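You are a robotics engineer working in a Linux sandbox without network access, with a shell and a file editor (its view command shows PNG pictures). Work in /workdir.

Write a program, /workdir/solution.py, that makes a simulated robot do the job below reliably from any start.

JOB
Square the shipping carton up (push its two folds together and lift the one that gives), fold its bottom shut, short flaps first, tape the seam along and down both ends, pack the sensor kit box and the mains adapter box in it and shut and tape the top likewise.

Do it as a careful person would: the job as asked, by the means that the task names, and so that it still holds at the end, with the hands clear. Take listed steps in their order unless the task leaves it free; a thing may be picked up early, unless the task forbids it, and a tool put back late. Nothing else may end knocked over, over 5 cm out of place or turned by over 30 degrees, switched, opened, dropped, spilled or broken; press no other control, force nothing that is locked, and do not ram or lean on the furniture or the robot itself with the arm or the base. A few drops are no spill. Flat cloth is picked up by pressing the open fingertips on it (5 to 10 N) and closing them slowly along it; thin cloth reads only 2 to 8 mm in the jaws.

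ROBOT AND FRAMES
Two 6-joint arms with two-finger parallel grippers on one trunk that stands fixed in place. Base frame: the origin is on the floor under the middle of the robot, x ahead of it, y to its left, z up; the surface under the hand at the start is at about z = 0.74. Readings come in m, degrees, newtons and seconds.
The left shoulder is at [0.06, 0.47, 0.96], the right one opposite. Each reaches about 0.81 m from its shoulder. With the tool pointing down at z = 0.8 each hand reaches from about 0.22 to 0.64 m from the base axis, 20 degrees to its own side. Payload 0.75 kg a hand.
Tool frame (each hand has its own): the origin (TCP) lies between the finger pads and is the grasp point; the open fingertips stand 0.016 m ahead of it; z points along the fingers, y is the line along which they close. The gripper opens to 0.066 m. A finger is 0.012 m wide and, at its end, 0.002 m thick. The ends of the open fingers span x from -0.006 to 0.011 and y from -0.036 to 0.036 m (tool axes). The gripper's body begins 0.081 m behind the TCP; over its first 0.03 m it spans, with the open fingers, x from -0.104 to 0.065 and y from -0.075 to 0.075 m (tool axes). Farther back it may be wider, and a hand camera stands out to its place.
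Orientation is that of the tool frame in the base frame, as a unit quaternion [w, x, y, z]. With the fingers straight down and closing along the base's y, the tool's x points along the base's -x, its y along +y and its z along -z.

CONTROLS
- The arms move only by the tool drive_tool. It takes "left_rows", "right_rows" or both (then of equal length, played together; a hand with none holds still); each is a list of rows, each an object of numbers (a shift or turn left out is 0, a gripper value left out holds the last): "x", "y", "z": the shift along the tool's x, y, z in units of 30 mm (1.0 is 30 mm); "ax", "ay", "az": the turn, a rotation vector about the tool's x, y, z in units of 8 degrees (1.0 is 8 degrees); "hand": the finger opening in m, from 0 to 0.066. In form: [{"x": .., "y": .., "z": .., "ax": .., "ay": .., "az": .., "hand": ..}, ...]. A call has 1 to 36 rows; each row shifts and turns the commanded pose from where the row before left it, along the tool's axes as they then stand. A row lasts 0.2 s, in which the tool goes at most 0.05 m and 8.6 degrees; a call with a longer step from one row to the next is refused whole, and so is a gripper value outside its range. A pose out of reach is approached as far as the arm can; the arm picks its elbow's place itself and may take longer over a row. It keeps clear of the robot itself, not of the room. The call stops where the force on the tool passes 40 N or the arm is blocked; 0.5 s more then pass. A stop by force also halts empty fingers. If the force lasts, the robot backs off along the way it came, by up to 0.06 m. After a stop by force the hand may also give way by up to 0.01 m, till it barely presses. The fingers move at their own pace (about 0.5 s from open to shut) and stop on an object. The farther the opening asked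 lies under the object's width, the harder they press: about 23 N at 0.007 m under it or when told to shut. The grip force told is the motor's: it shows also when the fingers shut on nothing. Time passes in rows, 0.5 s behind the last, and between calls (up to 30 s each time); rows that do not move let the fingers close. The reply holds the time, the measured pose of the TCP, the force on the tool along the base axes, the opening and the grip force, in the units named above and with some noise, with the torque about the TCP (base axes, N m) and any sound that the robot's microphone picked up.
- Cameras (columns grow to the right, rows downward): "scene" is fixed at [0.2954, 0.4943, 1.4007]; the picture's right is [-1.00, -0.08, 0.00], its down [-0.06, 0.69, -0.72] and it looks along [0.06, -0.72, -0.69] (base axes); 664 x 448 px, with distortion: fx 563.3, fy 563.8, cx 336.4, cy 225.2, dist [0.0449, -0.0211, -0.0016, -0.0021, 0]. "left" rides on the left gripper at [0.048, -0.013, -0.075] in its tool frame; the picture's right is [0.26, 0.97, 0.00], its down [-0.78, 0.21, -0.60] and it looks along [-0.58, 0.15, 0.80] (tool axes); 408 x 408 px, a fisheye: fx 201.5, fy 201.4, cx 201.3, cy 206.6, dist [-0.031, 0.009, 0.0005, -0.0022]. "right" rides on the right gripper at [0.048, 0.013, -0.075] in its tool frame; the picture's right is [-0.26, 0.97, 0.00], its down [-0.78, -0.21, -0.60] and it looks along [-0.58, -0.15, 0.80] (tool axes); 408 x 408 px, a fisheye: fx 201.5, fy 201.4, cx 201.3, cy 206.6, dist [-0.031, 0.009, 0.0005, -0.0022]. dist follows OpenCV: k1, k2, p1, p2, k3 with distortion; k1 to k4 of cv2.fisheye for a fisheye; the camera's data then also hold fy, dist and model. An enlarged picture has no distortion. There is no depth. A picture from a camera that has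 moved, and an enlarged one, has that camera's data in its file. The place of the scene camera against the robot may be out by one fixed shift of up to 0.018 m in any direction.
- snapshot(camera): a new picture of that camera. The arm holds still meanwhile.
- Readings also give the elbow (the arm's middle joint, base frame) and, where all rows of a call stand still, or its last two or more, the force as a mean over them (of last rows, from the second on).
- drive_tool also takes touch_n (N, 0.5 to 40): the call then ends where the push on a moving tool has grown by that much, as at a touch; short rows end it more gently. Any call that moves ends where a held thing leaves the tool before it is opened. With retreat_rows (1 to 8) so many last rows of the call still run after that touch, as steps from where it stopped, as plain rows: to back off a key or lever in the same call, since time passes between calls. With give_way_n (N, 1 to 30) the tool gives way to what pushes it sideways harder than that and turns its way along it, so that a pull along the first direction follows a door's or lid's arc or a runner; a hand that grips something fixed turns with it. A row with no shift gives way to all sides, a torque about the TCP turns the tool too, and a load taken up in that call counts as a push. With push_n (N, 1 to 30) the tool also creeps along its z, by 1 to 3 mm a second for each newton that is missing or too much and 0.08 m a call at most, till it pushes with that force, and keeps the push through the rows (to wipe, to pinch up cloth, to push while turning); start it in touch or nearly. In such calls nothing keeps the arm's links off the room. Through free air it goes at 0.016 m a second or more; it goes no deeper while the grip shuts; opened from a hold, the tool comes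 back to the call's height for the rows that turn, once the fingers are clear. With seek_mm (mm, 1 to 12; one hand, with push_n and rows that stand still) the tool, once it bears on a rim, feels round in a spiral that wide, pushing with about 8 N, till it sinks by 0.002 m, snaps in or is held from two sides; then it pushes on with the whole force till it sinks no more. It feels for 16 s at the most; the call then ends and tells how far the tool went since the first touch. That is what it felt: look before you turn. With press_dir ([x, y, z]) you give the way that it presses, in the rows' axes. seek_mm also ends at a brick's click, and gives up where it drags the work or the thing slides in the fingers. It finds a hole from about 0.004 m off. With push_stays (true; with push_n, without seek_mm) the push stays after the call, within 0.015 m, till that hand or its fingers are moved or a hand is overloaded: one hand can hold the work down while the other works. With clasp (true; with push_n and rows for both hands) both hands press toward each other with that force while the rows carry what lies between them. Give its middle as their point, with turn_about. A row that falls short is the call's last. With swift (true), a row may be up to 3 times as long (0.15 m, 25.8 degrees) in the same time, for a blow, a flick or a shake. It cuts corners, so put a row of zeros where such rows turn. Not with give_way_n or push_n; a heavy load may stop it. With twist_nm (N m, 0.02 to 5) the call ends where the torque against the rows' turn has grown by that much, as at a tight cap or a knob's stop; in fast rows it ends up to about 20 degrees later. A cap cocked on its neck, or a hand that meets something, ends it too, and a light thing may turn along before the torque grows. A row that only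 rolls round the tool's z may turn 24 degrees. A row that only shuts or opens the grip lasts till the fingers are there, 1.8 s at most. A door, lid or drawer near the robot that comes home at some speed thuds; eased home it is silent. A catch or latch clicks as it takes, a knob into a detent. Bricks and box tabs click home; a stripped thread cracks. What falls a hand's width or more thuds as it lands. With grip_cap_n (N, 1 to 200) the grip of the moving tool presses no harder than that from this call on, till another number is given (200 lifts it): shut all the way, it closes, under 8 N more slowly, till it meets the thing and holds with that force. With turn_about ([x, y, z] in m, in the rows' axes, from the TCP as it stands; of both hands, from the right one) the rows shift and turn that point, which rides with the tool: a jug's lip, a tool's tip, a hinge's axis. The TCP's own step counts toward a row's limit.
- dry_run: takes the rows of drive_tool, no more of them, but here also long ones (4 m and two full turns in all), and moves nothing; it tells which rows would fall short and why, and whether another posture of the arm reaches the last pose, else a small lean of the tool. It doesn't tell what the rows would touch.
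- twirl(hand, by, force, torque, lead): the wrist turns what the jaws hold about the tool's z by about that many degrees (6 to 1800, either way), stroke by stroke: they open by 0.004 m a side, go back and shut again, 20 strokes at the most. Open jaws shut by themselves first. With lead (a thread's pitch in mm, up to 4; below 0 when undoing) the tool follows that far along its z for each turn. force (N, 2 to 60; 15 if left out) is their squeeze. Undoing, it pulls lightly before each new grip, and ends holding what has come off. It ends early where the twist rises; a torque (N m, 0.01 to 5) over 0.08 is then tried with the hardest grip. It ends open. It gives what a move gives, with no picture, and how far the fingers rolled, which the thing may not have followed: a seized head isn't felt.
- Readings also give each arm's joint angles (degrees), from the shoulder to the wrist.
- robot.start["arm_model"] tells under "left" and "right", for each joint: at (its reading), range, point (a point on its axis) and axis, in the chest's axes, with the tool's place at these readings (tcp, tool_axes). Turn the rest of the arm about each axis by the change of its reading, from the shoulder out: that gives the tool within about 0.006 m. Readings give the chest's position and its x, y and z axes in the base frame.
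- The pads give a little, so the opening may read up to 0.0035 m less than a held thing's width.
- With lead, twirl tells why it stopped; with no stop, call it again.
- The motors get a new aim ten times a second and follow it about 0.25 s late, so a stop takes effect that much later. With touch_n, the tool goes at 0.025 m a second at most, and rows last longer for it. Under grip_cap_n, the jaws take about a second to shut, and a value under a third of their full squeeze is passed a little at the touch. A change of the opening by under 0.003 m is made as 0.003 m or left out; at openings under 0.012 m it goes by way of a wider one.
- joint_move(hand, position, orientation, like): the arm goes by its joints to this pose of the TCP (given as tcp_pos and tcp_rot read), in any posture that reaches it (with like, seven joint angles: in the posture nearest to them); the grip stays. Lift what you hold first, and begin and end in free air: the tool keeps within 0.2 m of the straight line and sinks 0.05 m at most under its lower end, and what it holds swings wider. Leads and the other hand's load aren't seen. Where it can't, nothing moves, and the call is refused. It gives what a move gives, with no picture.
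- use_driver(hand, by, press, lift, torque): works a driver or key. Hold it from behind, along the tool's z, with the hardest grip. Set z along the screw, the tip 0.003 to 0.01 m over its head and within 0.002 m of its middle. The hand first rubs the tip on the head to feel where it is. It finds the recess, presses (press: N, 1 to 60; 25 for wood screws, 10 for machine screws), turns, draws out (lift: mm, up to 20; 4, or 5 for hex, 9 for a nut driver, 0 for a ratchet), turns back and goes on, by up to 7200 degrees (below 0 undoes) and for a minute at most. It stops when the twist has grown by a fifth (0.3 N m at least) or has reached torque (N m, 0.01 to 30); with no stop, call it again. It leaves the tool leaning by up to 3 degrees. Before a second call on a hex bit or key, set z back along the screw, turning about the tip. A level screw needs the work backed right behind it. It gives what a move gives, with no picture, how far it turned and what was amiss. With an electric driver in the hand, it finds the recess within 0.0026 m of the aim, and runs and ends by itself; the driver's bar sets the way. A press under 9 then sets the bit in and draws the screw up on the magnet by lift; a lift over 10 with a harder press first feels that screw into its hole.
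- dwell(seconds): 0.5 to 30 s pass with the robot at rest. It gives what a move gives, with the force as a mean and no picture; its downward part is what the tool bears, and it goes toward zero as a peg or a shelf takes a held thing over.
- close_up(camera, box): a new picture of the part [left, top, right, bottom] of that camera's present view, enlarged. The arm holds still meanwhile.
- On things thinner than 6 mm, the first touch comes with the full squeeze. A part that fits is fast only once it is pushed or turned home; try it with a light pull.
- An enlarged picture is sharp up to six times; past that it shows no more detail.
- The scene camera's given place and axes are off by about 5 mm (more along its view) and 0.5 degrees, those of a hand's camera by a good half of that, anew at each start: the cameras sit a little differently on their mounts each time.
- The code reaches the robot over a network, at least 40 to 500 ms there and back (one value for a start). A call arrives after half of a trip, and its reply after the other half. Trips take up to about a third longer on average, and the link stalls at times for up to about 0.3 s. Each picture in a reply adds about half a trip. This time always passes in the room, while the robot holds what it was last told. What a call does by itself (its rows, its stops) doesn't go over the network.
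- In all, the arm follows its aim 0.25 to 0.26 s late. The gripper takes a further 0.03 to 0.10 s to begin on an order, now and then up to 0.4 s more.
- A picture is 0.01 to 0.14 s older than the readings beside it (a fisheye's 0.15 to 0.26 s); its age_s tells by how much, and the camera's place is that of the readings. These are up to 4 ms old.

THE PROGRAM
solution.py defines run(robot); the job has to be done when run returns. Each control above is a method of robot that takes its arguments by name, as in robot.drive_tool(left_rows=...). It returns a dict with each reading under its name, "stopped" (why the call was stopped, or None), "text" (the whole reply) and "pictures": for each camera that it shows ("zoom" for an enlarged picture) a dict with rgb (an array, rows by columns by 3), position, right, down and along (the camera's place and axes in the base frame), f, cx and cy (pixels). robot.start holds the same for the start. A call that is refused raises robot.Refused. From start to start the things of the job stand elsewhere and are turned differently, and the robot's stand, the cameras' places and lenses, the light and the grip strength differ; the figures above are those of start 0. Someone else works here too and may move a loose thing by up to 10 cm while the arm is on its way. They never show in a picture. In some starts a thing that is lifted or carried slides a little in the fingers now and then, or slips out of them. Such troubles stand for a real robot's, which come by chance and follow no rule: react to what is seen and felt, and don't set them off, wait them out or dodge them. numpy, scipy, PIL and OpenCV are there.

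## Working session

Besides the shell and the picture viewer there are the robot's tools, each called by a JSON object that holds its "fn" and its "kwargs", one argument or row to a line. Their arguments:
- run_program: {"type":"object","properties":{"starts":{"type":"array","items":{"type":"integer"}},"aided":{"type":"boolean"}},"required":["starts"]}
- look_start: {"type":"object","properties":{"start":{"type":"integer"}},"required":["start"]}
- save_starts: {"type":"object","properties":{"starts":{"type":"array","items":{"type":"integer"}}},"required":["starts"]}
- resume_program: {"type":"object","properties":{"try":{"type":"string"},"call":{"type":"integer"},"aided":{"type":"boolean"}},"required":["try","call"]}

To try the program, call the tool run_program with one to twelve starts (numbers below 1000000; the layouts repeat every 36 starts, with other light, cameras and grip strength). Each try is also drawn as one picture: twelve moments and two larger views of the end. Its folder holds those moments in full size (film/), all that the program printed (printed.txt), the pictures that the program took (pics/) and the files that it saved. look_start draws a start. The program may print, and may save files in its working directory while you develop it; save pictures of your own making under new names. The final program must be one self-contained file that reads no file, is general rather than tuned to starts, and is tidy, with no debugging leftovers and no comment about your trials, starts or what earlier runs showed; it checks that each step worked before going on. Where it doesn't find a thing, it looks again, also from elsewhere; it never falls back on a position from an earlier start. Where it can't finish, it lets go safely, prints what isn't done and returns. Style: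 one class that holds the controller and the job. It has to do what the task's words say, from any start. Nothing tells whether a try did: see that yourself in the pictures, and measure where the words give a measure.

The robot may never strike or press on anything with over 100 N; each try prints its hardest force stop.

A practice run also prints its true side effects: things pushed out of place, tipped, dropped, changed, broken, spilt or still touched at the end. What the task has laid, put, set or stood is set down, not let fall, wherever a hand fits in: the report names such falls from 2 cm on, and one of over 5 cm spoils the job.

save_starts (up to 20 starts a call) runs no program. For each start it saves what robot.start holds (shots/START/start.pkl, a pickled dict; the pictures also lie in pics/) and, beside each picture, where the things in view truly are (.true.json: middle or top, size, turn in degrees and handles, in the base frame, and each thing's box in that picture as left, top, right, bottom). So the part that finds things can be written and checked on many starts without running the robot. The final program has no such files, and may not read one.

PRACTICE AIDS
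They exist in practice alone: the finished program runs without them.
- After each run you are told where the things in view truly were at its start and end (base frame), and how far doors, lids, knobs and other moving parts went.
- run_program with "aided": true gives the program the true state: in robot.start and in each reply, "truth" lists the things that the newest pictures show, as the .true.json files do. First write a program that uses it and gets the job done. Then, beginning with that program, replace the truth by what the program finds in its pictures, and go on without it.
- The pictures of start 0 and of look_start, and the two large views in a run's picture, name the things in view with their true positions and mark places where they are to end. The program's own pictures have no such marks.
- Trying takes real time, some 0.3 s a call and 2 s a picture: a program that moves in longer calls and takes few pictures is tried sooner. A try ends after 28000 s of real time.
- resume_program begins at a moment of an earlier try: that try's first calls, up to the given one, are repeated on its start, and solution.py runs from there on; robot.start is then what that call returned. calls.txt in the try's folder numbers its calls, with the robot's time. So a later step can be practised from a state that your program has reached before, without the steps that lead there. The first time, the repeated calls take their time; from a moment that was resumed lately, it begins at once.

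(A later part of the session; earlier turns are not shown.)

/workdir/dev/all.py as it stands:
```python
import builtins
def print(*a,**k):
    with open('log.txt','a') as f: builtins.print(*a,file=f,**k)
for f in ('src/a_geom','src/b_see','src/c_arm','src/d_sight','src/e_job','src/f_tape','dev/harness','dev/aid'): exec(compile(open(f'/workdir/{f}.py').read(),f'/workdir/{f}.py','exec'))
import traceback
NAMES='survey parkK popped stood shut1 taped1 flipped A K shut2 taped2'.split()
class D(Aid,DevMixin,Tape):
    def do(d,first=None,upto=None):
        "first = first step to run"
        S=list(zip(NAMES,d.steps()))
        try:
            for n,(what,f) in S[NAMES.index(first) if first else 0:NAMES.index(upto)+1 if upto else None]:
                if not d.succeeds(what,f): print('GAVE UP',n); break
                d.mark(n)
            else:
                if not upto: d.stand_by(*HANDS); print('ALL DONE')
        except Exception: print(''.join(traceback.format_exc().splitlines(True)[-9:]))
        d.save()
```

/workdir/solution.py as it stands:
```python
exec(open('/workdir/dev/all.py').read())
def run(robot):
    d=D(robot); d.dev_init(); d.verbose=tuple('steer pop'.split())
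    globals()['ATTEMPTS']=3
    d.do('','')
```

```bash
cd /workdir; sed -n 258,354p src/e_job.py; for s in 18 31 30; do echo == $s; grep -n -A12 -B6 "stopped in row" runs/118_start$s/log.txt | cut -c1-260 | head -70; done
```

```text
                                      for pitch in (50, 60, 42) for yaw in (55, 40, 70)], 0.27) for h in hands]

    def fit_carton(self, views, stance, guess, spread, shear=3):
        """The carton's state near a guess, and the share of its outline that shows there."""
        shape = (shut_shape if min(guess[-2:]) > 80 else carton_shape)(stance)
        values, quality = self.locate(views, shape, guess, np.r_[spread, spread, 400 * spread, shear, [8] * 4])
        return values, quality * any(in_sight(view, vec(*values[:2], MIDDLE_HEIGHT[stance])) for view in views)

    def confirm_carton(self, hand):
        values, quality = self.fit_carton(self.carton_views(hand), *self.carton_state(), 0.008)
        if 'DRAW' in globals(): print('   confirm', ((values[:3] - self.place) * (1000, 1000, 1)).round(), round(quality, 2))
        require(quality > 0.42 and np.linalg.norm(values[:2] - self.place[:2]) < 0.02, "the carton has been moved")

    def see_carton(self, spread=0.008, shear=3):
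        """Fit the carton to new views: as it should now be or as it was last seen, there or nearby."""
        states = [self.carton_state(), *self.last_seen]
        for elsewhere in (False, True):
            views = self.overview("left", (75,)) + self.overview("right", (75,)) if elsewhere else self.carton_views(*HANDS)
            fits = []
            for move in NEARBY:
                for stance, guess in states:
                    moved = guess + np.r_[move, np.zeros(5)]
                    fits.append((stance, *self.fit_carton(views, stance, moved, 0.018 if any(move) else spread, shear)))
                stance, values, quality = max(fits, key=lambda fit: fit[2])
                if quality > 0.53:
                    break
            if quality > 0.42:
                self.place_carton(stance, *values[:4], **dict(zip(FLAPS, values[4:])))
                self.last_seen, self.views = [self.carton_state()], views
                self.seen(values, [fit[2] for fit in fits], states[0][1])
                return
        raise Trouble("can't find the carton")

    def clasp_ways(self, begin, end, rolls, tool_roll, contact, pitches, gaps=(0.035, 0.035)):
        """Both hands' poses for clasping the short walls and rolling the carton over about its seam to a new place."""
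        first, last = begin[2], end[2]
        start = vec(*begin[:2], MIDDLE_HEIGHT[self.stance])
        finish = vec(*end[:2], MIDDLE_HEIGHT["inverted" if self.stance == "lying" else "upright"] + 0.003)
        a, b = (centre + turn(2, yaw) @ turn(0, roll) @ contact for centre, yaw, roll in zip((start, finish), (first, last), rolls))
        middle = vec(*(a + b)[:2] / 2, 0.915)
        stages = [(a + Z * 0.03, first, 0, gaps), (a, first, 0, gaps), (a, first, 0, (0, 0)), (a + Z * 0.04, first, 0, (0, 0))]
        stages += [(middle, (first + last) / 2, share, (0, 0)) for share in np.linspace(0, 1, 7)]
        stages += [(b + Z * 0.03, last, 1, (0, 0)), (b, last, 1, (0, 0)), (b, last, 1, (0.035, 0.035)), (b + Z * 0.05, last, 1, (0.05, 0.05))]
        ways = {h: [] for h in HANDS}
        for point, yaw, share, offs in stages:
            C = turn(2, yaw) @ turn(0, rolls[0] + (rolls[1] - rolls[0]) * share)
            pitch = pitches[0] + (pitches[1] - pitches[0]) * (1 - np.cos(np.pi * share)) / 2
            for h, off in zip(HANDS, offs):
                tool = C @ aim(90 + 90 * SIDE[h], pitch, tool_roll)
                ways[h].append(tips_at(point + C[:, 0] * SIDE[h] * (LONG + SKIN + off), tool))
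        return ways

    def clasp(self, choices, width, force):
        """Go through both hands' ways, pressing the fingertips on the short walls from the third pose on."""
        ways = self.approach(*choices, grip=width)
        across = [unit(left[0] - right[0]) * force for left, right in zip(ways["left"], ways["right"])]
        for part, pace, pressing in ((slice(1, 2), 0.016, 0), (slice(2, 3), 0.008, 1), (slice(3, 4), 0.012, 1),
                                     (slice(4, -3), 0.013, 1), (slice(-3, -2), 0.008, 1), (slice(-2, None), 0.014, 0)):
            self.go(pace, push={h: -SIDE[h] * pressing * np.array(across[part]) for h in HANDS},
                    **{h: ways[h][part] for h in HANDS})
            self.note(f"clasp {part.start}")

    def on_carton(self, hand, ways, width, merits=None):
        options = [(hand, way, merit) for way, merit in zip(ways, merits or [1] * len(ways))]
        return self.choose(options, ["carton", *FLAPS], width)

    def best_clasp(self, options):
        return max(([self.on_carton(h, [ways[h]], 0.05) for h in HANDS] for ways in options), key=lambda pair: min(least(pair), 8))

    def from_above(self, hand, ways, width, merits):
        return self.on_carton(hand, [[(way[0][0] + Z * 0.05, way[0][1])] + way for way in ways], width, merits)

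    def descend(self, *choices, grip):
        """Bring hands down along ways that were chosen from above, and give the rest of these ways by hand."""
        ways = {h: way[1:] for h, way in self.approach(*choices, grip=grip, exactly=False).items()}
        self.go(0.015, **{h: way[0] for h, way in ways.items()})
        self.settle(*ways)
        return ways

    def stand_up(self):
        """Clasp the lying carton square and stand it on its top flaps."""
        if self.stance == "lying":
            lean = WIDE * np.sin(np.radians(self.shear))
            self.place[:2] += heading(self.place[2])[:2] * lean
            options = [self.clasp_ways(self.place, self.middle(), (-90, 0), 0, -Y * up, (pitch, 0), (0.02, 0.025 + 2 * lean))
                       for pitch, up in product((0, 8, -8), (0.014, 0.028))]
            self.clasp(self.best_clasp(options), 0.05, 8)
            self.place_carton("inverted", *self.middle())
            self.see_carton(spread=0.012, shear=8)
        require(self.stance == "inverted", "the carton doesn't stand")

    def turning_choices(self, begin, end):
        return self.best_clasp([self.clasp_ways(begin, end, (0, roll), tool_roll, -0.018 * Z, (8, -8))
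                                for roll, tool_roll in product((180, -180), (180, 0))])

    def shows_tape(self, view, spots):
        """Which spots (along, across, up) of the carton show more of the tape's colour than the card on both sides."""
== 18
74-[319] inv true 392 -158 128 3 94 94 90 90 | guess -0 9 -0 | fit 3 6 1 -3 -3 -2 -0 -0 [0.74 0.53]
75-   tape [1 1 1 1 1 1 1 1 1 1] [1 1 1 1]
76-== MARK taped1 call 319 t=572.7 real=1534
77-[334] inv true 388 -9 90 2 94 94 90 90 | guess 2 9 0 | fit 0 8 1 -2 -4 -4 -0 -0 [0.72 0.23]
78-[351] upr true 382 -10 88 -2 1 0 1 -0 | guess 8 10 2 | fit -4 11 1 1 -1 1 2 -0 [0.63]
79-== MARK flipped call 351 t=650.3 real=1709
80:  !![360] stopped in row 2 (right hand): the force on the tool passed its limit at 40 N (the readings are from after the stop) (hand on the other arm); the commanded pose is now the measured one
81:Could not pack the mains adapter box: stopped in row 2 (right hand): the force on the tool passed its limit at 40 N.
82-   at call 360 664.4 ['pack', 'splay_long_flaps', 'reach_flaps', 'descend', 'settle', 'play']
83-[372] upr true 382 -10 88 -2 1 0 1 -0 | guess -4 11 1 | fit -2 11 1 1 -0 1 2 -0 [0.64 0.64]
84-[393] upr true 378 -9 91 -2 1 0 -27 -29 | guess 3 10 -2 | fit 1 10 0 0 -2 0 0 -1 [0.7 0.6]
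85-   recheck mains adapter box [ 0.101   0.0847 89.7885] 0.95
86-   mains  err [-0.  7.] 0.8
87-   confirm [-1.  5.  0.] 0.71
88-   recheck mains adapter box [   0.3828   -0.0597 -178.3045] 0.63
89-[421] upr true 378 -9 91 -3 1 0 -27 -29 | guess 1 10 0 | fit 0 10 0 1 -2 1 0 -1 [0.7 0.7]
90-== MARK A call 421 t=757.9 real=1965
91-   recheck sensor kit box [  0.0989  -0.0471 120.1467] 0.95
92-   sensor err [2. 7.] 1.1
93-   confirm [-1.  4.  0.] 0.68
--
103-   station [  0.39   -0.155 127.   ] 8
104-[522] upr true 393 -162 124 -2 105 89 53 46 | guess -3 8 3 | fit 1 10 1 -1 -1 -8 1 -0 [0.68]
105-== MARK carried call 522 t=947.5 real=2301
106-   recheck tape gun [ 0.3622 -0.5795  8.0592] 0.85
107-   tape g err [11.  6.] 1.1
108-   handle [1. 0. 0.] 0.84
109:  !![534] stopped in row 4 (right hand): the held thing left the tool; the commanded pose is now the measured one
110:Could not tape its top: stopped in row 4 (right hand): the held thing left the tool; the commanded pose is now the measured one.
111-   at call 534 971.3 ['tape', 'lay_strip', 'approach', 'swing', 'play']
112-   recheck tape gun [ 0.3848 -0.6414 31.7027] 0.84
113-   tape g err [11.  8.] 0.7
114-   handle [0. 0. 0.] 0.84
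115-   recheck tape gun [ 0.3613 -0.5827 10.6767] 0.83
116-[567] upr true 393 -162 124 -2 105 89 53 46 | guess 1 10 1 | fit 2 8 1 -1 -2 0 1 -0 [0.71 0.71]
117-   station [  0.39   -0.155 127.   ] 8
118-== MARK carried call 567 t=1029.8 real=2433
119-   recheck tape gun [ 0.3613 -0.5827 10.5073] 0.82
120-   tape g err [11.  6.] 0.5
121-   handle [1. 0. 0.] 0.84
122:  !![583] stopped in row 18 (right hand): the held thing left the tool; the commanded pose is now the measured one
123:Could not tape its top: stopped in row 18 (right hand): the held thing left the tool; the commanded pose is now the measured one.
124-   at call 583 1061.0 ['tape', 'lay_strip', 'approach', 'swing', 'play']
125-Could not tape its top: no hand can reach.
126-   at call 592 1072.3 ['recover', 'put_gun_back', 'hang_gun', 'approach']
127-GAVE UP taped2
== 31
69-[289] inv true 356 -147 128 3 94 94 90 90 | guess 1 0 0 | fit 0 -1 -0 -3 -2 -2 -0 -0 [0.73 0.57]
70-   tape [1 1 1 1 1 1 1 1 1 1] [1 1 1 1]
71-== MARK taped1 call 289 t=597.2 real=1671
72-[304] inv true 348 2 92 3 94 94 90 90 | guess 7 -2 -2 | fit 1 -3 -0 -3 -4 -4 -0 -0 [0.79 0.22]
73-[319] upr true 338 3 89 -2 0 0 1 -0 | guess 16 -3 1 | fit 1 -1 -1 0 1 -2 -1 -3 [0.71]
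74-== MARK flipped call 319 t=688.5 real=1929
75:  !![329] stopped in row 2 (right hand): the force on the tool passed its limit at 40 N (the readings are from after the stop) (hand on the other arm); the commanded pose is now the measured one
76:Could not pack the mains adapter box: stopped in row 2 (right hand): the force on the tool passed its limit at 40 N.
77-   at call 329 706.3 ['pack', 'splay_long_flaps', 'reach_flaps', 'descend', 'settle', 'play']
78-[341] upr true 338 3 89 -2 0 0 1 -0 | guess 1 -1 -1 | fit 1 -1 -1 0 1 -2 -0 -2 [0.71 0.71]
79-[363] upr true 326 4 91 -2 0 0 -15 -29 | guess 14 -2 -3 | fit 2 -2 -0 0 -0 1 -1 -1 [0.71 0.64]
80-Could not pack the mains adapter box: the long flaps don't stay open.
81-   at call 363 772.7 ['pack', 'require']
82-[367] upr true 326 4 91 -2 0 0 -15 -29 | guess 2 -2 -0 | fit 0 -1 -0 0 -0 1 -1 -1 [0.71 0.71]
83-[381] upr true 354 3 90 -2 0 0 -15 -29 | guess 1 -3 0 | fit 0 -1 -1 0 0 1 -0 -1 [0.69 0.39]
84:  !![390] stopped in row 2 (right hand): the force on the tool passed its limit at 40 N (the readings are from after the stop) (hand on the other arm); the commanded pose is now the measured one
85:Could not pack the mains adapter box: stopped in row 2 (right hand): the force on the tool passed its limit at 40 N.
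86-   at call 390 827.6 ['pack', 'splay_long_flaps', 'reach_flaps', 'descend', 'settle', 'play']
87-  !![400] right hand out of reach, approached as far as the arm can: row 23 (row 23: the arm can't take that pose from this posture; short by 0.012 m and 3.0 degrees)
88-[403] upr true 354 3 90 -2 2 0 -15 -29 | guess 0 -1 -1 | fit -0 -2 -1 0 0 1 -1 -0 [0.71 0.71]
89-GAVE UP A
== 30
1-== MARK survey call 23 t=37.0 real=117
2-   recheck mains adapter box [ 0.3069  0.1163 67.5892] 0.81
3-   mains  err [-2. -1.] -0.4
4:  !![32] stopped in row 5 (left hand): the held thing left the tool; the commanded pose is now the measured one
5:Could not set the two boxes aside: stopped in row 5 (left hand): the held thing left the tool; the commanded pose is now the measured one.
6-   at call 32 67.2 ['clear_table', 'park', 'pick', 'go', 'play']
7-   recheck mains adapter box [ 0.3044  0.1186 70.1195] 0.88
8-   mains  err [-4. -1.] 0.1
9-== MARK parkA call 63 t=113.5 real=253
10-   recheck sensor kit box [  0.4873   0.166  128.0901] 0.88
11-   sensor err [-3.  0.] 0.1
12-   recheck sensor kit box [  0.4466   0.1101 125.5285] 0.89
13-   recheck sensor kit box [  0.4482   0.1101 125.3417] 0.97
14-   sensor err [-2.  0.] -0.7
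15-== MARK parkA call 92 t=159.1 real=353
16-== MARK parkK call 92 t=159.1 real=353
17-   goal [ 0.39  -0.06   0.747] -90
--
78-[334] inv true 390 -142 130 3 94 95 90 90 | guess 1 -9 -2 | fit 2 -4 -0 -3 -2 -1 -0 -0 [0.72 0.55]
79-   tape [1 1 1 1 1 1 1 1 1 1] [1 1 1 1]
80-== MARK taped1 call 334 t=599.2 real=1602
81-[349] inv true 387 1 92 2 94 95 90 90 | guess 3 -1 -2 | fit 0 -6 -0 -2 -4 -5 -0 -0 [0.71 0.23]
82-[367] upr true 383 1 87 -2 0 0 1 -0 | guess 7 -1 3 | fit -0 -2 -0 0 1 -1 -2 -2 [0.67]
83-== MARK flipped call 367 t=682.0 real=1811
84:  !![375] stopped in row 4 (right hand): the force on the tool passed its limit at 40 N (the readings are from after the stop) (hand on the other arm); the commanded pose is now the measured one
85:Could not pack the mains adapter box: stopped in row 4 (right hand): the force on the tool passed its limit at 40 N.
86-   at call 375 695.7 ['pack', 'splay_long_flaps', 'reach_flaps', 'descend', 'go', 'play']
87:  !![379] stopped in row 3 (left hand): the force on the tool passed its limit at 40 N (the readings are from after the stop) (hand on the other arm); the commanded pose is now the measured one
88:Could not pack the mains adapter box: stopped in row 3 (left hand): the force on the tool passed its limit at 40 N.
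89-   at call 379 700.7 ['recover', 'see_carton', 'carton_views', 'watch', 'approach', 'swing', 'play']
90:  !![383] stopped in row 3 (left hand): the force on the tool passed its limit at 40 N (the readings are from after the stop); the commanded pose is now the measured one
91:Could not pack the mains adapter box: stopped in row 3 (left hand): the force on the tool passed its limit at 40 N.
92-   at call 383 705.6 ['recover', 'see_carton', 'carton_views', 'watch', 'approach', 'swing', 'play']
93:  !![387] stopped in row 3 (left hand): the force on the tool passed its limit at 40 N (the readings are from after the stop); the commanded pose is now the measured one
94-GAVE UP A
```

```bash
cd /workdir; for s in 17 18 22 23 24 25 26 27 28 29 31; do echo == $s; awk '/MARK taped1/{f=1} /MARK A /{f=0} f' runs/118_start$s/log.txt | grep -E "^\[|err" | tail -n +2 | cut -c1-120 | head -7; done; cat dev/aid.py; grep -n "^LONG\|^WIDE\|^FLAP\|HINGE\|^SKIN\|^TIP\|^SET_DOWN\|^STIFF\|^LAG\|^SAG" src/a_geom.py
```

```text
== 17
[337] upr true 382 0 88 -3 5 0 1 0 | guess 9 0 2 | fit 1 -2 -1 0 -0 -1 -2 -2 [0.67]
[357] upr true 372 3 88 -2 5 0 -22 -27 | guess 11 -4 -1 | fit 1 -2 -0 0 1 1 1 -1 [0.69 0.63]
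   mains  err [0. 1.] 0.5
[382] upr true 372 3 88 -2 5 0 -22 -27 | guess 1 -2 -0 | fit 1 -1 -0 -0 0 2 1 -1 [0.69 0.69]
== 18
[351] upr true 382 -10 88 -2 1 0 1 -0 | guess 8 10 2 | fit -4 11 1 1 -1 1 2 -0 [0.63]
[372] upr true 382 -10 88 -2 1 0 1 -0 | guess -4 11 1 | fit -2 11 1 1 -0 1 2 -0 [0.64 0.64]
[393] upr true 378 -9 91 -2 1 0 -27 -29 | guess 3 10 -2 | fit 1 10 0 0 -2 0 0 -1 [0.7 0.6]
   mains  err [-0.  7.] 0.8
[421] upr true 378 -9 91 -3 1 0 -27 -29 | guess 1 10 0 | fit 0 10 0 1 -2 1 0 -1 [0.7 0.7]
== 22
[353] upr true 368 -5 88 -2 0 0 1 0 | guess 23 5 2 | fit 5 6 0 1 0 2 1 -3 [0.66]
[374] upr true 357 -4 89 -3 0 0 -23 -28 | guess 16 5 -1 | fit 10 7 0 1 -0 1 1 -1 [0.71 0.63]
   mains  err [8. 5.] 0.5
[398] upr true 357 -4 89 -3 0 0 -23 -28 | guess 10 7 0 | fit 9 6 0 -0 -0 2 1 -1 [0.7 0.7]
== 23
[378] upr true 344 -4 88 -2 1 -0 1 -0 | guess 15 4 2 | fit 6 5 -0 0 1 -2 -0 -3 [0.7]
[398] upr true 344 -4 88 -2 1 -0 1 -0 | guess 6 5 -0 | fit 7 3 -0 -0 -0 -1 -0 -2 [0.69 0.69]
[422] upr true 340 -3 89 -2 1 -0 -27 -30 | guess 11 2 -1 | fit 7 4 0 0 -1 1 1 -1 [0.73 0.65]
   mains  err [6. 4.] -0.2
[450] upr true 340 -3 89 -2 1 -0 -27 -30 | guess 7 4 0 | fit 7 5 0 0 -1 2 1 0 [0.74 0.74]
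== 24
[368] upr true 359 52 86 -3 0 1 1 0 | guess 11 -2 4 | fit -13 -7 -0 -0 -1 1 -0 -3 [0.65]
[384] upr true 404 3 90 -3 0 1 1 0 | guess -14 -3 0 | fit -6 -4 -1 0 -1 -1 -1 -2 [0.66 0.28]
[405] upr true 386 5 95 -3 0 1 -8 -26 | guess 11 -6 -6 | fit -6 -3 -1 0 -1 1 -1 0 [0.62 0.68]
[409] upr true 386 5 95 -3 0 1 -8 -26 | guess -6 -3 -1 | fit -7 -3 0 1 -2 1 2 -3 [0.69 0.69]
[430] upr true 359 9 103 -3 0 1 -9 -31 | guess 20 -7 -8 | fit -4 -5 -0 0 1 1 2 -1 [0.6  0.67]
[434] upr true 359 9 103 -3 0 1 -9 -31 | guess -4 -5 -0 | fit -7 -2 0 1 -1 1 -1 -1 [0.7 0.7]
[450] upr true 396 3 89 -3 0 1 -9 -31 | guess -6 -3 1 | fit -7 -4 0 1 -1 1 2 -1 [0.7  0.34]
== 25
[372] upr true 376 -1 89 -3 0 -0 1 0 | guess 14 1 1 | fit 0 6 0 1 1 2 0 1 [0.68]
[392] upr true 364 4 93 -2 0 -0 -20 -28 | guess 13 2 -3 | fit 5 3 -0 -0 -1 1 -1 -0 [0.73 0.63]
   mains  err [5. 2.] -0.3
[415] upr true 364 4 93 -2 0 -0 -20 -28 | guess 5 3 -0 | fit 4 3 -0 -0 -2 3 0 1 [0.71 0.71]
== 26
[376] upr true 337 27 89 -3 1 0 1 0 | guess 13 -2 1 | fit 4 -1 -0 0 0 -1 -2 -3 [0.69]
[392] upr true 348 5 88 -3 1 0 1 0 | guess 2 -5 2 | fit 1 0 -0 0 0 -1 -1 -3 [0.67 0.68]
[414] upr true 340 6 91 -3 0 0 -21 -31 | guess 9 -1 -3 | fit 4 -1 0 1 -1 2 -3 1 [0.72 0.65]
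   mains  err [ 1. -2.] 0.3
[440] upr true 340 6 91 -3 0 0 -21 -31 | guess 4 -1 0 | fit 3 -2 0 0 1 2 0 -0 [0.73 0.73]
== 27
[325] upr true 403 1 89 -3 0 -0 1 -0 | guess 12 -1 1 | fit 1 3 -0 0 1 -2 1 -2 [0.7]
[346] upr true 394 4 92 -2 0 -0 -21 -28 | guess 9 0 -3 | fit 1 2 0 0 1 1 -2 0 [0.74 0.67]
   mains  err [-1.  0.] 0.0
[371] upr true 394 3 92 -3 0 -0 -21 -28 | guess 1 2 0 | fit 1 2 0 1 1 2 2 2 [0.73 0.73]
== 28
[323] upr true 384 1 89 -2 0 -0 1 0 | guess 7 -1 1 | fit -3 2 0 0 1 -1 2 -4 [0.68]
[343] upr true 384 1 89 -2 2 -0 1 0 | guess -3 2 0 | fit -2 2 0 0 1 -1 1 -3 [0.7 0.7]
[363] upr true 371 1 92 -2 1 -0 -16 -29 | guess 11 2 -3 | fit -3 2 0 -0 -1 1 0 -2 [0.7  0.64]
[367] upr true 371 1 92 -2 1 -0 -16 -29 | guess -3 2 0 | fit -3 1 -0 -0 -1 2 -2 -1 [0.7 0.7]
[388] upr true 361 6 98 -2 1 -0 -26 -34 | guess 7 -5 -6 | fit 0 1 -0 -0 -1 1 0 2 [0.7  0.69]
   mains  err [0. 3.] 0.1
[412] upr true 361 7 98 -2 1 -0 -26 -34 | guess 0 1 -0 | fit -1 -0 0 -0 -1 3 -2 2 [0.73 0.73]
== 29
[327] upr true 376 5 89 -3 0 -0 1 2 | guess 15 -5 1 | fit -4 -4 -0 1 1 -2 -1 -4 [0.68]
[346] upr true 359 6 91 -2 0 -0 -13 -27 | guess 12 -6 -3 | fit -2 -5 -1 0 0 0 -2 -2 [0.68 0.62]
[350] upr true 359 6 91 -2 0 -0 -13 -27 | guess -2 -5 -1 | fit -4 -5 -0 -0 -2 0 -1 -2 [0.68 0.68]
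[365] upr true 396 5 90 -3 0 -0 -13 -27 | guess -7 -5 0 | fit -4 -5 -0 1 0 1 -1 -2 [0.67 0.33]
[387] upr true 380 12 94 -2 0 -0 -18 -32 | guess 12 -12 -4 | fit -0 -6 -0 -0 -2 1 1 0 [0.67 0.67]
[391] upr true 380 12 94 -2 0 -0 -18 -32 | guess -0 -6 -0 | fit -2 -6 -1 -0 -2 1 1 -0 [0.66 0.66]
[413] upr true 372 19 102 -2 0 -0 -24 -34 | guess 6 -12 -8 | fit -0 -5 -0 -0 -2 -1 -2 1 [0.68 0.68]
== 31
[319] upr true 338 3 89 -2 0 0 1 -0 | guess 16 -3 1 | fit 1 -1 -1 0 1 -2 -1 -3 [0.71]
[341] upr true 338 3 89 -2 0 0 1 -0 | guess 1 -1 -1 | fit 1 -1 -1 0 1 -2 -0 -2 [0.71 0.71]
[363] upr true 326 4 91 -2 0 0 -15 -29 | guess 14 -2 -3 | fit 2 -2 -0 0 -0 1 -1 -1 [0.71 0.64]
[367] upr true 326 4 91 -2 0 0 -15 -29 | guess 2 -2 -0 | fit 0 -1 -0 0 -0 1 -1 -1 [0.71 0.71]
[381] upr true 354 3 90 -2 0 0 -15 -29 | guess 1 -3 0 | fit 0 -1 -1 0 0 1 -0 -1 [0.69 0.39]
[403] upr true 354 3 90 -2 2 0 -15 -29 | guess 0 -1 -1 | fit -0 -2 -1 0 0 1 -1 -0 [0.71 0.71]
class Aid:
    verbose=()
    use_truth=True
    def note(s,tag):
        if tag.startswith('pick '): print('  ',s.err(tag[5:])); return
        if tag=='trouble': print('   at call',s._n,s.state['time_s'],[l.split(', in ')[1].split()[0] for l in traceback.format_exc().split('\n') if ', in ' in l][1:]); return
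        if tag=='pack': print('  ',s.err(PACK),s.things[PACK][0][:2],round(s.things[PACK][1])); return
        if not any(tag.startswith(v) for v in s.verbose): return
        if tag=='slid': print('   slid',*[((s.pose(h)[0]-s.goal(h)[0])*1000).round() for h in HANDS]); return
        if tag.startswith('gun'): s.call('snapshot',camera='scene'); g=s.T('red tape gun'); print(tag,g['centre'],g['handles'],g['yaw'],g['tilt'],s.state['right_force']); return
        if tag.startswith('roll'): return s.true_roller(tag)
        if tag.startswith('steer'): print('        ',tag,round(s._hand[1],2),s.heard); return
        s.fl(tag); print('      ',*[f"{h[0]} dp={((s.pose(h)[0]-s.goal(h)[0])*1000).round()} F={np.round(s.state[h+'_force'])} w={s.opening(h)}" for h in HANDS])
        if tag.startswith('lower'): b=s._truth[tag[6:]]; print('    box',((vec(*b['centre'])-s.carton[0])@s.carton[1]*1000).round(),b['tilt'])
    def true_carton(s,stance=None,T=None,near=None):
        T=T or s._truth; stance=stance or s.stance; near=s.place[2] if near is None else near
        g=lambda k,f='centre':np.array(T['shipping carton '+k][f])
        t=g('left wall')-g('right wall'); c=(g('left wall')+g('right wall'))/2; yaw=bearing(t)
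        swap=abs(wrap(yaw-near))>90; yaw=near+wrap(yaw-near,180)
        part='top' if stance=='upright' else 'bottom'
        a={k:float(T.get(f'shipping carton {k} {part} flap',{}).get('now',np.nan)) for k in('left','right','front','back')}
        front=(g('back wall')-c)@heading(yaw+90)<0 if stance!='lying' else True
        b=g('back wall')-c; sh=np.degrees(np.arcsin(np.clip(b@heading(yaw)/WIDE,-1,1)))*(-1 if front else 1)
        return vec(c[0],c[1],yaw,sh,a['right' if swap else 'left'],a['left' if swap else 'right'],a['front' if front else 'back'],a['back' if front else 'front'])
    def seen(s,values,quality,guess):
        q=np.round(quality if len(quality)<4 else [len(quality),max(quality)],2)
        try: t=s.true_carton()
        except KeyError: print(f'[{s._n}] {s.stance[:3]}',values.round(3)[:2],values[2:].round().astype(int),q); return
        k=vec(1000,1000,1,1,1,1,1,1); I=lambda v:' '.join(f'{x:.0f}' for x in v)
        print(f'[{s._n}] {s.stance[:3]} true {I(t*k)} | guess {I(((guess-t)*k)[:3])} | fit {I((values-t)*k)}',q)
        s._views[-1]['carton']=(s.stance,guess,t)
    def true_gun(s):
        from scipy.optimize import least_squares
        s.call('snapshot',camera='scene'); g=s.T('red tape gun'); H=vec(*g['handles'][0]); p,R=s.pose('right'); G0=R@s.gun_in_hand[1]
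        def res(v):
            G=rotation(v)@G0
            return np.r_[(G@(0.0933,0.0172,0)-(vec(*g['centre'])-H))/0.0005,(np.degrees(np.arccos(G[2,2]))-g['tilt'])/0.4,wrap(bearing(G[:,0])-g['yaw'])*np.hypot(*G[:2,0])/0.4,v/0.1]
        return H,rotation(least_squares(res,np.zeros(3)).x)@G0,G0
    def true_roller(s,tag=''):
        H,G,G0=s.true_gun(); p,R=s.pose('right')
        r=H+G@ROLLER; nom=p+R@s.working_point['right']; c,y=s.tbox(); C=turn(2,s.place[2]+wrap(y-s.place[2],180))
        I=lambda v:' '.join(f'{x:.0f}' for x in v)
        print(f'[{s._n}]',tag[5:],'| true',I((r-c)@C*1000),'axle t,z',I(np.degrees(G[:,2]@C)[[0,2]]),'| read',I((nom-s.carton[0])@s.carton[1]*1000),'axle',I(np.degrees(G0[:,2]@s.carton[1])[[0,2]]),'| piv',I(np.degrees(rotvec(G0.T@G))),'F',I(vec(*s.state['right_force'])@C),'car',I((c-s.carton[0])@C*1000),round(wrap(y-s.place[2],180)),'w',round(1e3*s.opening('right'),1),s.heard[getattr(s,'_h',0):]); s._h=len(s.heard)
21:STIFFNESS = np.array([45.0, 230, 200, 60, 45, 10.5])
22:LAG = np.array([0.2, 0.55, 0.42, 0.1, 0.2, 0.3])
23:SAG = np.array([0.0, 0.35, 0.3, 0.3, 0.0, -0.3])
27:LONG, WIDE, LOW_HINGE, HIGH_HINGE, FLAP, SKIN = 0.107, 0.0765, 0.0465, 0.0505, 0.075, 0.002
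28:FLAPS = {"left": X, "right": -X, "near": Y, "far": -Y}
29:MIDDLE_HEIGHT = {"lying": TABLE + WIDE + SKIN, "inverted": TABLE + HIGH_HINGE + FLAP, "upright": TABLE + HIGH_HINGE + SKIN}
143:    hinge = out * (LONG, WIDE, 0) + Z * (LOW_HINGE if out[0] else HIGH_HINGE)
155:SET_DOWN = {ADAPTER: [(-0.03, 0.22, 18), (-0.035, 0.08, 18), (-0.052, 0.039, 18)],
157:SEAM = [(along, across, HIGH_HINGE + SKIN) for along in np.linspace(-0.09, 0.09, 5) for across in (-0.008, 0.008)]
```

```bash
cd /workdir; ls runs/118_start24 runs/118_start24/film; ls hist | tail -8; cat tmp/t20.py; cat src/a_geom.py | sed -n 1,60p
```

```text
runs/118_start24:
calls.txt
film
film.png
log.txt
marks.pkl
pics
printed.txt
solution.py
views.pkl

runs/118_start24/film:
00_0s.png
01_65s.png
02_100s.png
03_169s.png
04_245s.png
05_281s.png
06_297s.png
07_441s.png
08_520s.png
09_643s.png
10_760s.png
11_911s.png
26091156.py
26100747.py
26101900.py
26102024.py
26122954.py
26123353.py
26123416.py
26123430.py
exec(open('/workdir/tmp/t1.py').read())
d=load('113_start14','flipped')
t,w=d.carton[1].T[:2]
def solid(name,angle):
    hinge,axes=flap_frame(name,angle); c,C=d.carton
    return block(c+C@(hinge+axes[:,1]*FLAP/2),(2*abs(axes[:,0]@(LONG,WIDE,0)),FLAP,2*SKIN),C@axes)
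def test(pitch,dy,back,al=0.0):
    names={"left":"near","right":"far"}; out=[]; Q={}
    st=[(0,0.052,-0.03)]+[(a,0.052,-0.007) for a in (0,-25,-50,-72)]+[back]
    for h,n in names.items():
        yaw=bearing(-SIDE[h]*t)+dy
        P=[tips_at(d.on_flap(n,*s)[0]+al*SIDE[h]*t,aim(yaw,pitch)) for s in st]
        qs=[d.inverse(h,p,1) for p in P]
        if any(q is None for q in qs): qs=[d.inverse(h,p,-1) for p in P]
        if any(q is None for q in qs): return h+' unreachable'
        Q[h]=qs; g=[]
        for q,s in zip(qs,st):
            pts,r=d.spheres(h,q,0)
            g.append((min((gap_to(solid(h,0),pts[4*0:15])-r[:15]).min() for _ in [0]), (gap_to(solid(n,s[0]),pts[8:15])-r[8:15]).min()))
        out.append(h[0]+' short '+' '.join(f'{1000*a:.0f}' for a,b in g)+' long '+' '.join(f'{1000*b:.0f}' for a,b in g)+f' spare {min(d.spare(h,q) for q in qs):.0f}')
    def hh(a,b):
        (p,r),(p2,r2)=d.spheres('left',a,0),d.spheres('right',b,0)
        return 1000*(np.linalg.norm(p[:,None]-p2,axis=-1)-r[:,None]-r2).min()
    return ' | '.join(out)+f" | hh start {hh(Q['left'][0],Q['right'][0]):.0f} {hh(Q['left'][0],Q['right'][-1]):.0f} {hh(Q['left'][-1],Q['right'][0]):.0f} {hh(Q['left'][1],Q['right'][-1]):.0f}"
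for pitch in (47,55,62,70):
    for dy in (-12,0,15):
        print(pitch,dy,test(pitch,dy,(0,-0.008,-0.01)))
print()
for pitch in (55,58,62):
    for dy in (-18,-12,-5):
      for back in ((-18,0.028,-0.005),(-48,0.028,-0.005)):
        print(pitch,dy,back[0],test(pitch,dy,back))
from contextlib import suppress
from functools import partial
from itertools import cycle, product

import numpy as np
import cv2
from scipy.linalg import block_diag
from scipy.spatial.transform import Rotation

X, Y, Z = np.eye(3)
HANDS = ("left", "right")
SIDE = {"left": 1, "right": -1}
ATTEMPTS = 5

# The arm: link lengths (m), joint ranges (degrees) and the fingertips' lead over the TCP.
ELBOW = np.array([0.0596, 0.0, 0.3])
FOREARM, HAND, TIP = 0.3, 0.1998, 0.016
JOINTS = [0, 1, 3, 4, 5, 6]
LOW = np.array([-175.0, -104, 2, -175, -105, -175]) + 2
HIGH = np.array([175.0, 70, 178, 175, 126, 175]) - 2
STIFFNESS = np.array([45.0, 230, 200, 60, 45, 10.5])
LAG = np.array([0.2, 0.55, 0.42, 0.1, 0.2, 0.3])
SAG = np.array([0.0, 0.35, 0.3, 0.3, 0.0, -0.3])
TABLE, DECK = 0.74, 0.833

# The carton's frame: x along the seam to the robot's left, y across it to the near side, origin amid the walls.
LONG, WIDE, LOW_HINGE, HIGH_HINGE, FLAP, SKIN = 0.107, 0.0765, 0.0465, 0.0505, 0.075, 0.002
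FLAPS = {"left": X, "right": -X, "near": Y, "far": -Y}
MIDDLE_HEIGHT = {"lying": TABLE + WIDE + SKIN, "inverted": TABLE + HIGH_HINGE + FLAP, "upright": TABLE + HIGH_HINGE + SKIN}
KIT, ADAPTER, GUN, PACK = "sensor kit box", "mains adapter box", "tape gun", "flat carton"
BOXES = {ADAPTER: np.array([0.082, 0.05, 0.04]), KIT: np.array([0.11, 0.054, 0.04])}
BOX_BALLS = np.array([(along, 0, 0, 0.032) for along in (-0.03, 0, 0.03)])

# The tape gun's frame: origin amid its handle, x towards the roller, z along the roller's axle.
TAIL, GRASP, ROLL, ROLLER = np.array([(-0.042, 0, 0), (0.038, 0, -0.003), (0.1255, 0.027, 0), (0.23, -0.033, 0)])
NOSE = np.array([0.244, 0, -0.028])
GUN_BALLS = np.array([(-0.045, 0, 0, 0.022), (-0.005, 0, 0, 0.022), (*ROLL, 0.062),
                      (0.19, -0.02, 0, 0.033), (0.226, -0.028, 0, 0.028)])


class Trouble(Exception):
    """A step that could not be done."""


class Astray(Trouble):
    """A move that the arm could not follow."""


def require(condition, trouble):
    if not condition:
        raise Trouble(trouble)


def vec(*values):
    return np.array(values, float)


def unit(v):
    return np.asarray(v, float) / np.linalg.norm(v)
```

```bash
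cd /workdir; ./go.sh "" "" "" >/dev/null 2>&1; python tmp/t20.py 2>&1 | cut -c1-230; cat go.sh; grep -n "def fl" -A8 dev/*.py | cut -c1-260
```

```text
<string>:5: DeprecationWarning: Pickle, copy, and deepcopy support will be removed from itertools in Python 3.14.
47 -12 l short 5 5 4 9 19 -21 long 21 4 13 23 28 -12 spare 26 | r short 5 5 3 -9 -6 -15 long 36 23 33 39 36 -12 spare 20 | hh start 41 42 42 55
47 0 l short 5 6 18 31 22 -15 long 5 2 4 12 21 -29 spare 14 | r short 5 5 3 6 15 -20 long 24 6 15 25 29 -29 spare 17 | hh start 49 63 63 77
47 15 left unreachable
55 -12 l short 20 20 18 18 21 -14 long 29 17 24 33 41 -12 spare 28 | r short 21 21 18 7 1 -8 long 46 30 40 49 49 -12 spare 17 | hh start 29 21 21 39
55 0 l short 20 21 28 36 37 -12 long 18 16 19 26 35 -22 spare 18 | r short 20 20 17 15 16 -13 long 33 19 26 36 42 -22 spare 14 | hh start 41 39 39 56
55 15 l short 23 33 48 42 29 10 long 16 27 26 29 36 -21 spare 10 | r short 20 21 28 36 29 -12 long 18 16 19 26 35 -21 spare 6 | hh start 42 61 61 78
62 -12 l short 33 33 31 29 28 -6 long 37 28 33 43 51 -9 spare 26 | r short 34 34 32 21 12 -1 long 53 38 47 57 59 -9 spare 13 | hh start 12 12 12 34
62 0 l short 33 33 39 43 46 -4 long 29 27 30 38 46 -17 spare 26 | r short 33 33 30 26 23 -5 long 41 29 36 46 53 -15 spare 10 | hh start 21 23 23 43
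62 15 l short 36 43 55 53 41 15 long 27 35 35 40 47 -15 spare 20 | r short 33 33 38 41 41 -5 long 29 27 30 38 47 -19 spare 2 | hh start 34 39 39 58
70 -12 l short 47 47 46 43 39 4 long 46 39 44 53 62 -10 spare 23 | r short 49 49 47 37 27 10 long 58 47 55 65 70 -5 spare 7 | hh start 6 12 12 33
70 0 l short 48 48 52 53 53 6 long 40 39 42 49 58 -17 spare 24 | r short 48 48 45 39 33 5 long 50 41 47 56 65 -8 spare 3 | hh start 5 17 17 39
70 15 right unreachable

55 -18 -18 l short 20 20 17 12 12 -3 long 36 21 29 39 44 16 spare 27 | r short 22 22 20 9 -2 2 long 45 38 47 55 52 27 spare 18 | hh start 23 28 28 45
55 -18 -48 l short 20 20 17 12 12 -9 long 36 21 29 39 44 36 spare 27 | r short 22 22 20 9 -2 -2 long 45 38 47 55 52 37 spare 18 | hh start 23 37 37 50
55 -12 -18 l short 20 20 18 18 21 -4 long 29 17 24 33 41 7 spare 28 | r short 21 21 18 7 1 -1 long 46 30 40 49 49 24 spare 17 | hh start 29 36 36 54
55 -12 -48 l short 20 20 18 18 21 -5 long 29 17 24 33 41 29 spare 28 | r short 21 21 18 7 1 -6 long 46 30 40 49 49 37 spare 17 | hh start 29 44 44 64
55 -5 -18 l short 20 20 23 28 33 -1 long 21 15 19 28 37 -2 spare 22 | r short 20 20 17 10 9 -3 long 39 23 31 41 45 19 spare 15 | hh start 37 46 46 64
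55 -5 -48 l short 20 20 23 28 33 5 long 21 15 19 28 37 21 spare 22 | r short 20 20 17 10 9 -8 long 39 23 31 41 45 39 spare 15 | hh start 37 54 54 73
58 -18 -18 l short 26 26 23 17 15 3 long 39 25 33 43 48 18 spare 26 | r short 28 28 26 15 4 7 long 48 40 50 58 56 29 spare 17 | hh start 16 24 24 37
58 -18 -48 l short 26 26 23 17 15 -3 long 39 25 33 43 48 39 spare 26 | r short 28 28 26 15 4 3 long 48 40 50 58 56 40 spare 17 | hh start 16 34 34 42
58 -12 -18 l short 25 25 24 23 24 2 long 32 22 28 37 45 9 spare 27 | r short 27 27 24 13 5 5 long 49 34 43 52 53 26 spare 15 | hh start 21 31 31 50
58 -12 -48 l short 25 25 24 23 24 0 long 32 22 28 37 45 33 spare 27 | r short 27 27 24 13 5 -0 long 49 34 43 52 53 40 spare 15 | hh start 21 40 40 58
58 -5 -18 l short 25 25 28 32 35 4 long 26 20 24 33 42 2 spare 25 | r short 26 26 23 15 12 3 long 42 27 35 45 50 21 spare 14 | hh start 28 39 39 58
58 -5 -48 l short 25 25 28 32 35 9 long 26 20 24 33 42 25 spare 25 | r short 26 26 23 15 12 -2 long 42 27 35 45 50 42 spare 14 | hh start 28 48 48 68
62 -18 -18 l short 33 33 30 24 21 10 long 43 30 37 47 54 20 spare 25 | r short 36 36 33 23 11 15 long 52 44 53 62 62 31 spare 14 | hh start 9 23 23 26
62 -18 -48 l short 33 33 30 24 21 5 long 43 30 37 47 54 43 spare 25 | r short 36 36 33 23 11 10 long 52 44 53 62 62 44 spare 14 | hh start 9 27 27 33
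62 -12 -18 l short 33 33 31 29 28 10 long 37 28 33 43 51 13 spare 26 | r short 34 34 32 21 12 13 long 53 38 47 57 59 29 spare 13 | hh start 12 26 26 41
62 -12 -48 l short 33 33 31 29 28 7 long 37 28 33 43 51 37 spare 26 | r short 34 34 32 21 12 8 long 53 38 47 57 59 44 spare 13 | hh start 12 37 37 48
62 -5 -18 l short 33 33 35 37 38 12 long 31 27 31 39 48 7 spare 27 | r short 33 33 31 23 17 11 long 46 32 40 50 56 24 spare 11 | hh start 17 31 31 53
62 -5 -48 l short 33 33 35 37 38 14 long 31 27 31 39 48 30 spare 27 | r short 33 33 31 23 17 5 long 46 32 40 50 56 46 spare 11 | hh start 17 42 42 64
#!/bin/bash
# go.sh SRC FIRST UPTO [verbose] [pre python] [post python]
cat > /workdir/solution.py <<F
exec(open('/workdir/dev/all.py').read())
def run(robot):
    d=D(robot); d.dev_init(${1:+'$1'}); d.verbose=tuple('$4'.split())
    $5
    d.do('$2','$3')
    $6
F
mkdir -p /workdir/hist; cat /workdir/src/*.py > /workdir/hist/$(date +%d%H%M%S).py
dev/harness.py:62:    def fl(s,tag='',snap=True):
dev/harness.py-63-        if 'truth' not in s.state and not s._truth: return
dev/harness.py-64-        if snap: s.call('snapshot',camera='scene')
dev/harness.py-65-        g=lambda k:s._truth.get('shipping carton '+k,{}).get('now',-99)
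dev/harness.py-66-        c,y=s.tbox()
dev/harness.py-67-        part='top' if getattr(s,'stance','')=='upright' else 'bottom'
dev/harness.py-68-        print(f"[{s._n}] {tag} wall {g('left wall'):.0f}",*[f"{k[0]}{g(f'{k} {part} flap'):.0f}" for k in('left','right','front','back')],f"c={c.round(3)} yaw={y:.0f} tilt={s._truth.get('shipping carton',{}).get('tilt')}",end='')
dev/harness.py-69-    def true_place(s,name):
dev/harness.py-70-        if name==PACK: return packtruth(s._truth)
--
dev/lib.py:233:def fl(d):
dev/lib.py-234-    T=d.truth; g=lambda k:T.get('shipping carton '+k,{}).get('now',-99)
dev/lib.py-235-    c,y=box(d)
dev/lib.py-236-    return f"wall {g('left wall'):.0f} bot L{g('left bottom flap'):.0f} R{g('right bottom flap'):.0f} F{g('front bottom flap'):.0f} B{g('back bottom flap'):.0f} top L{g('left top flap'):.0f} R{g('right top flap'):.0f} F{g('front top flap'):.0f} 
```

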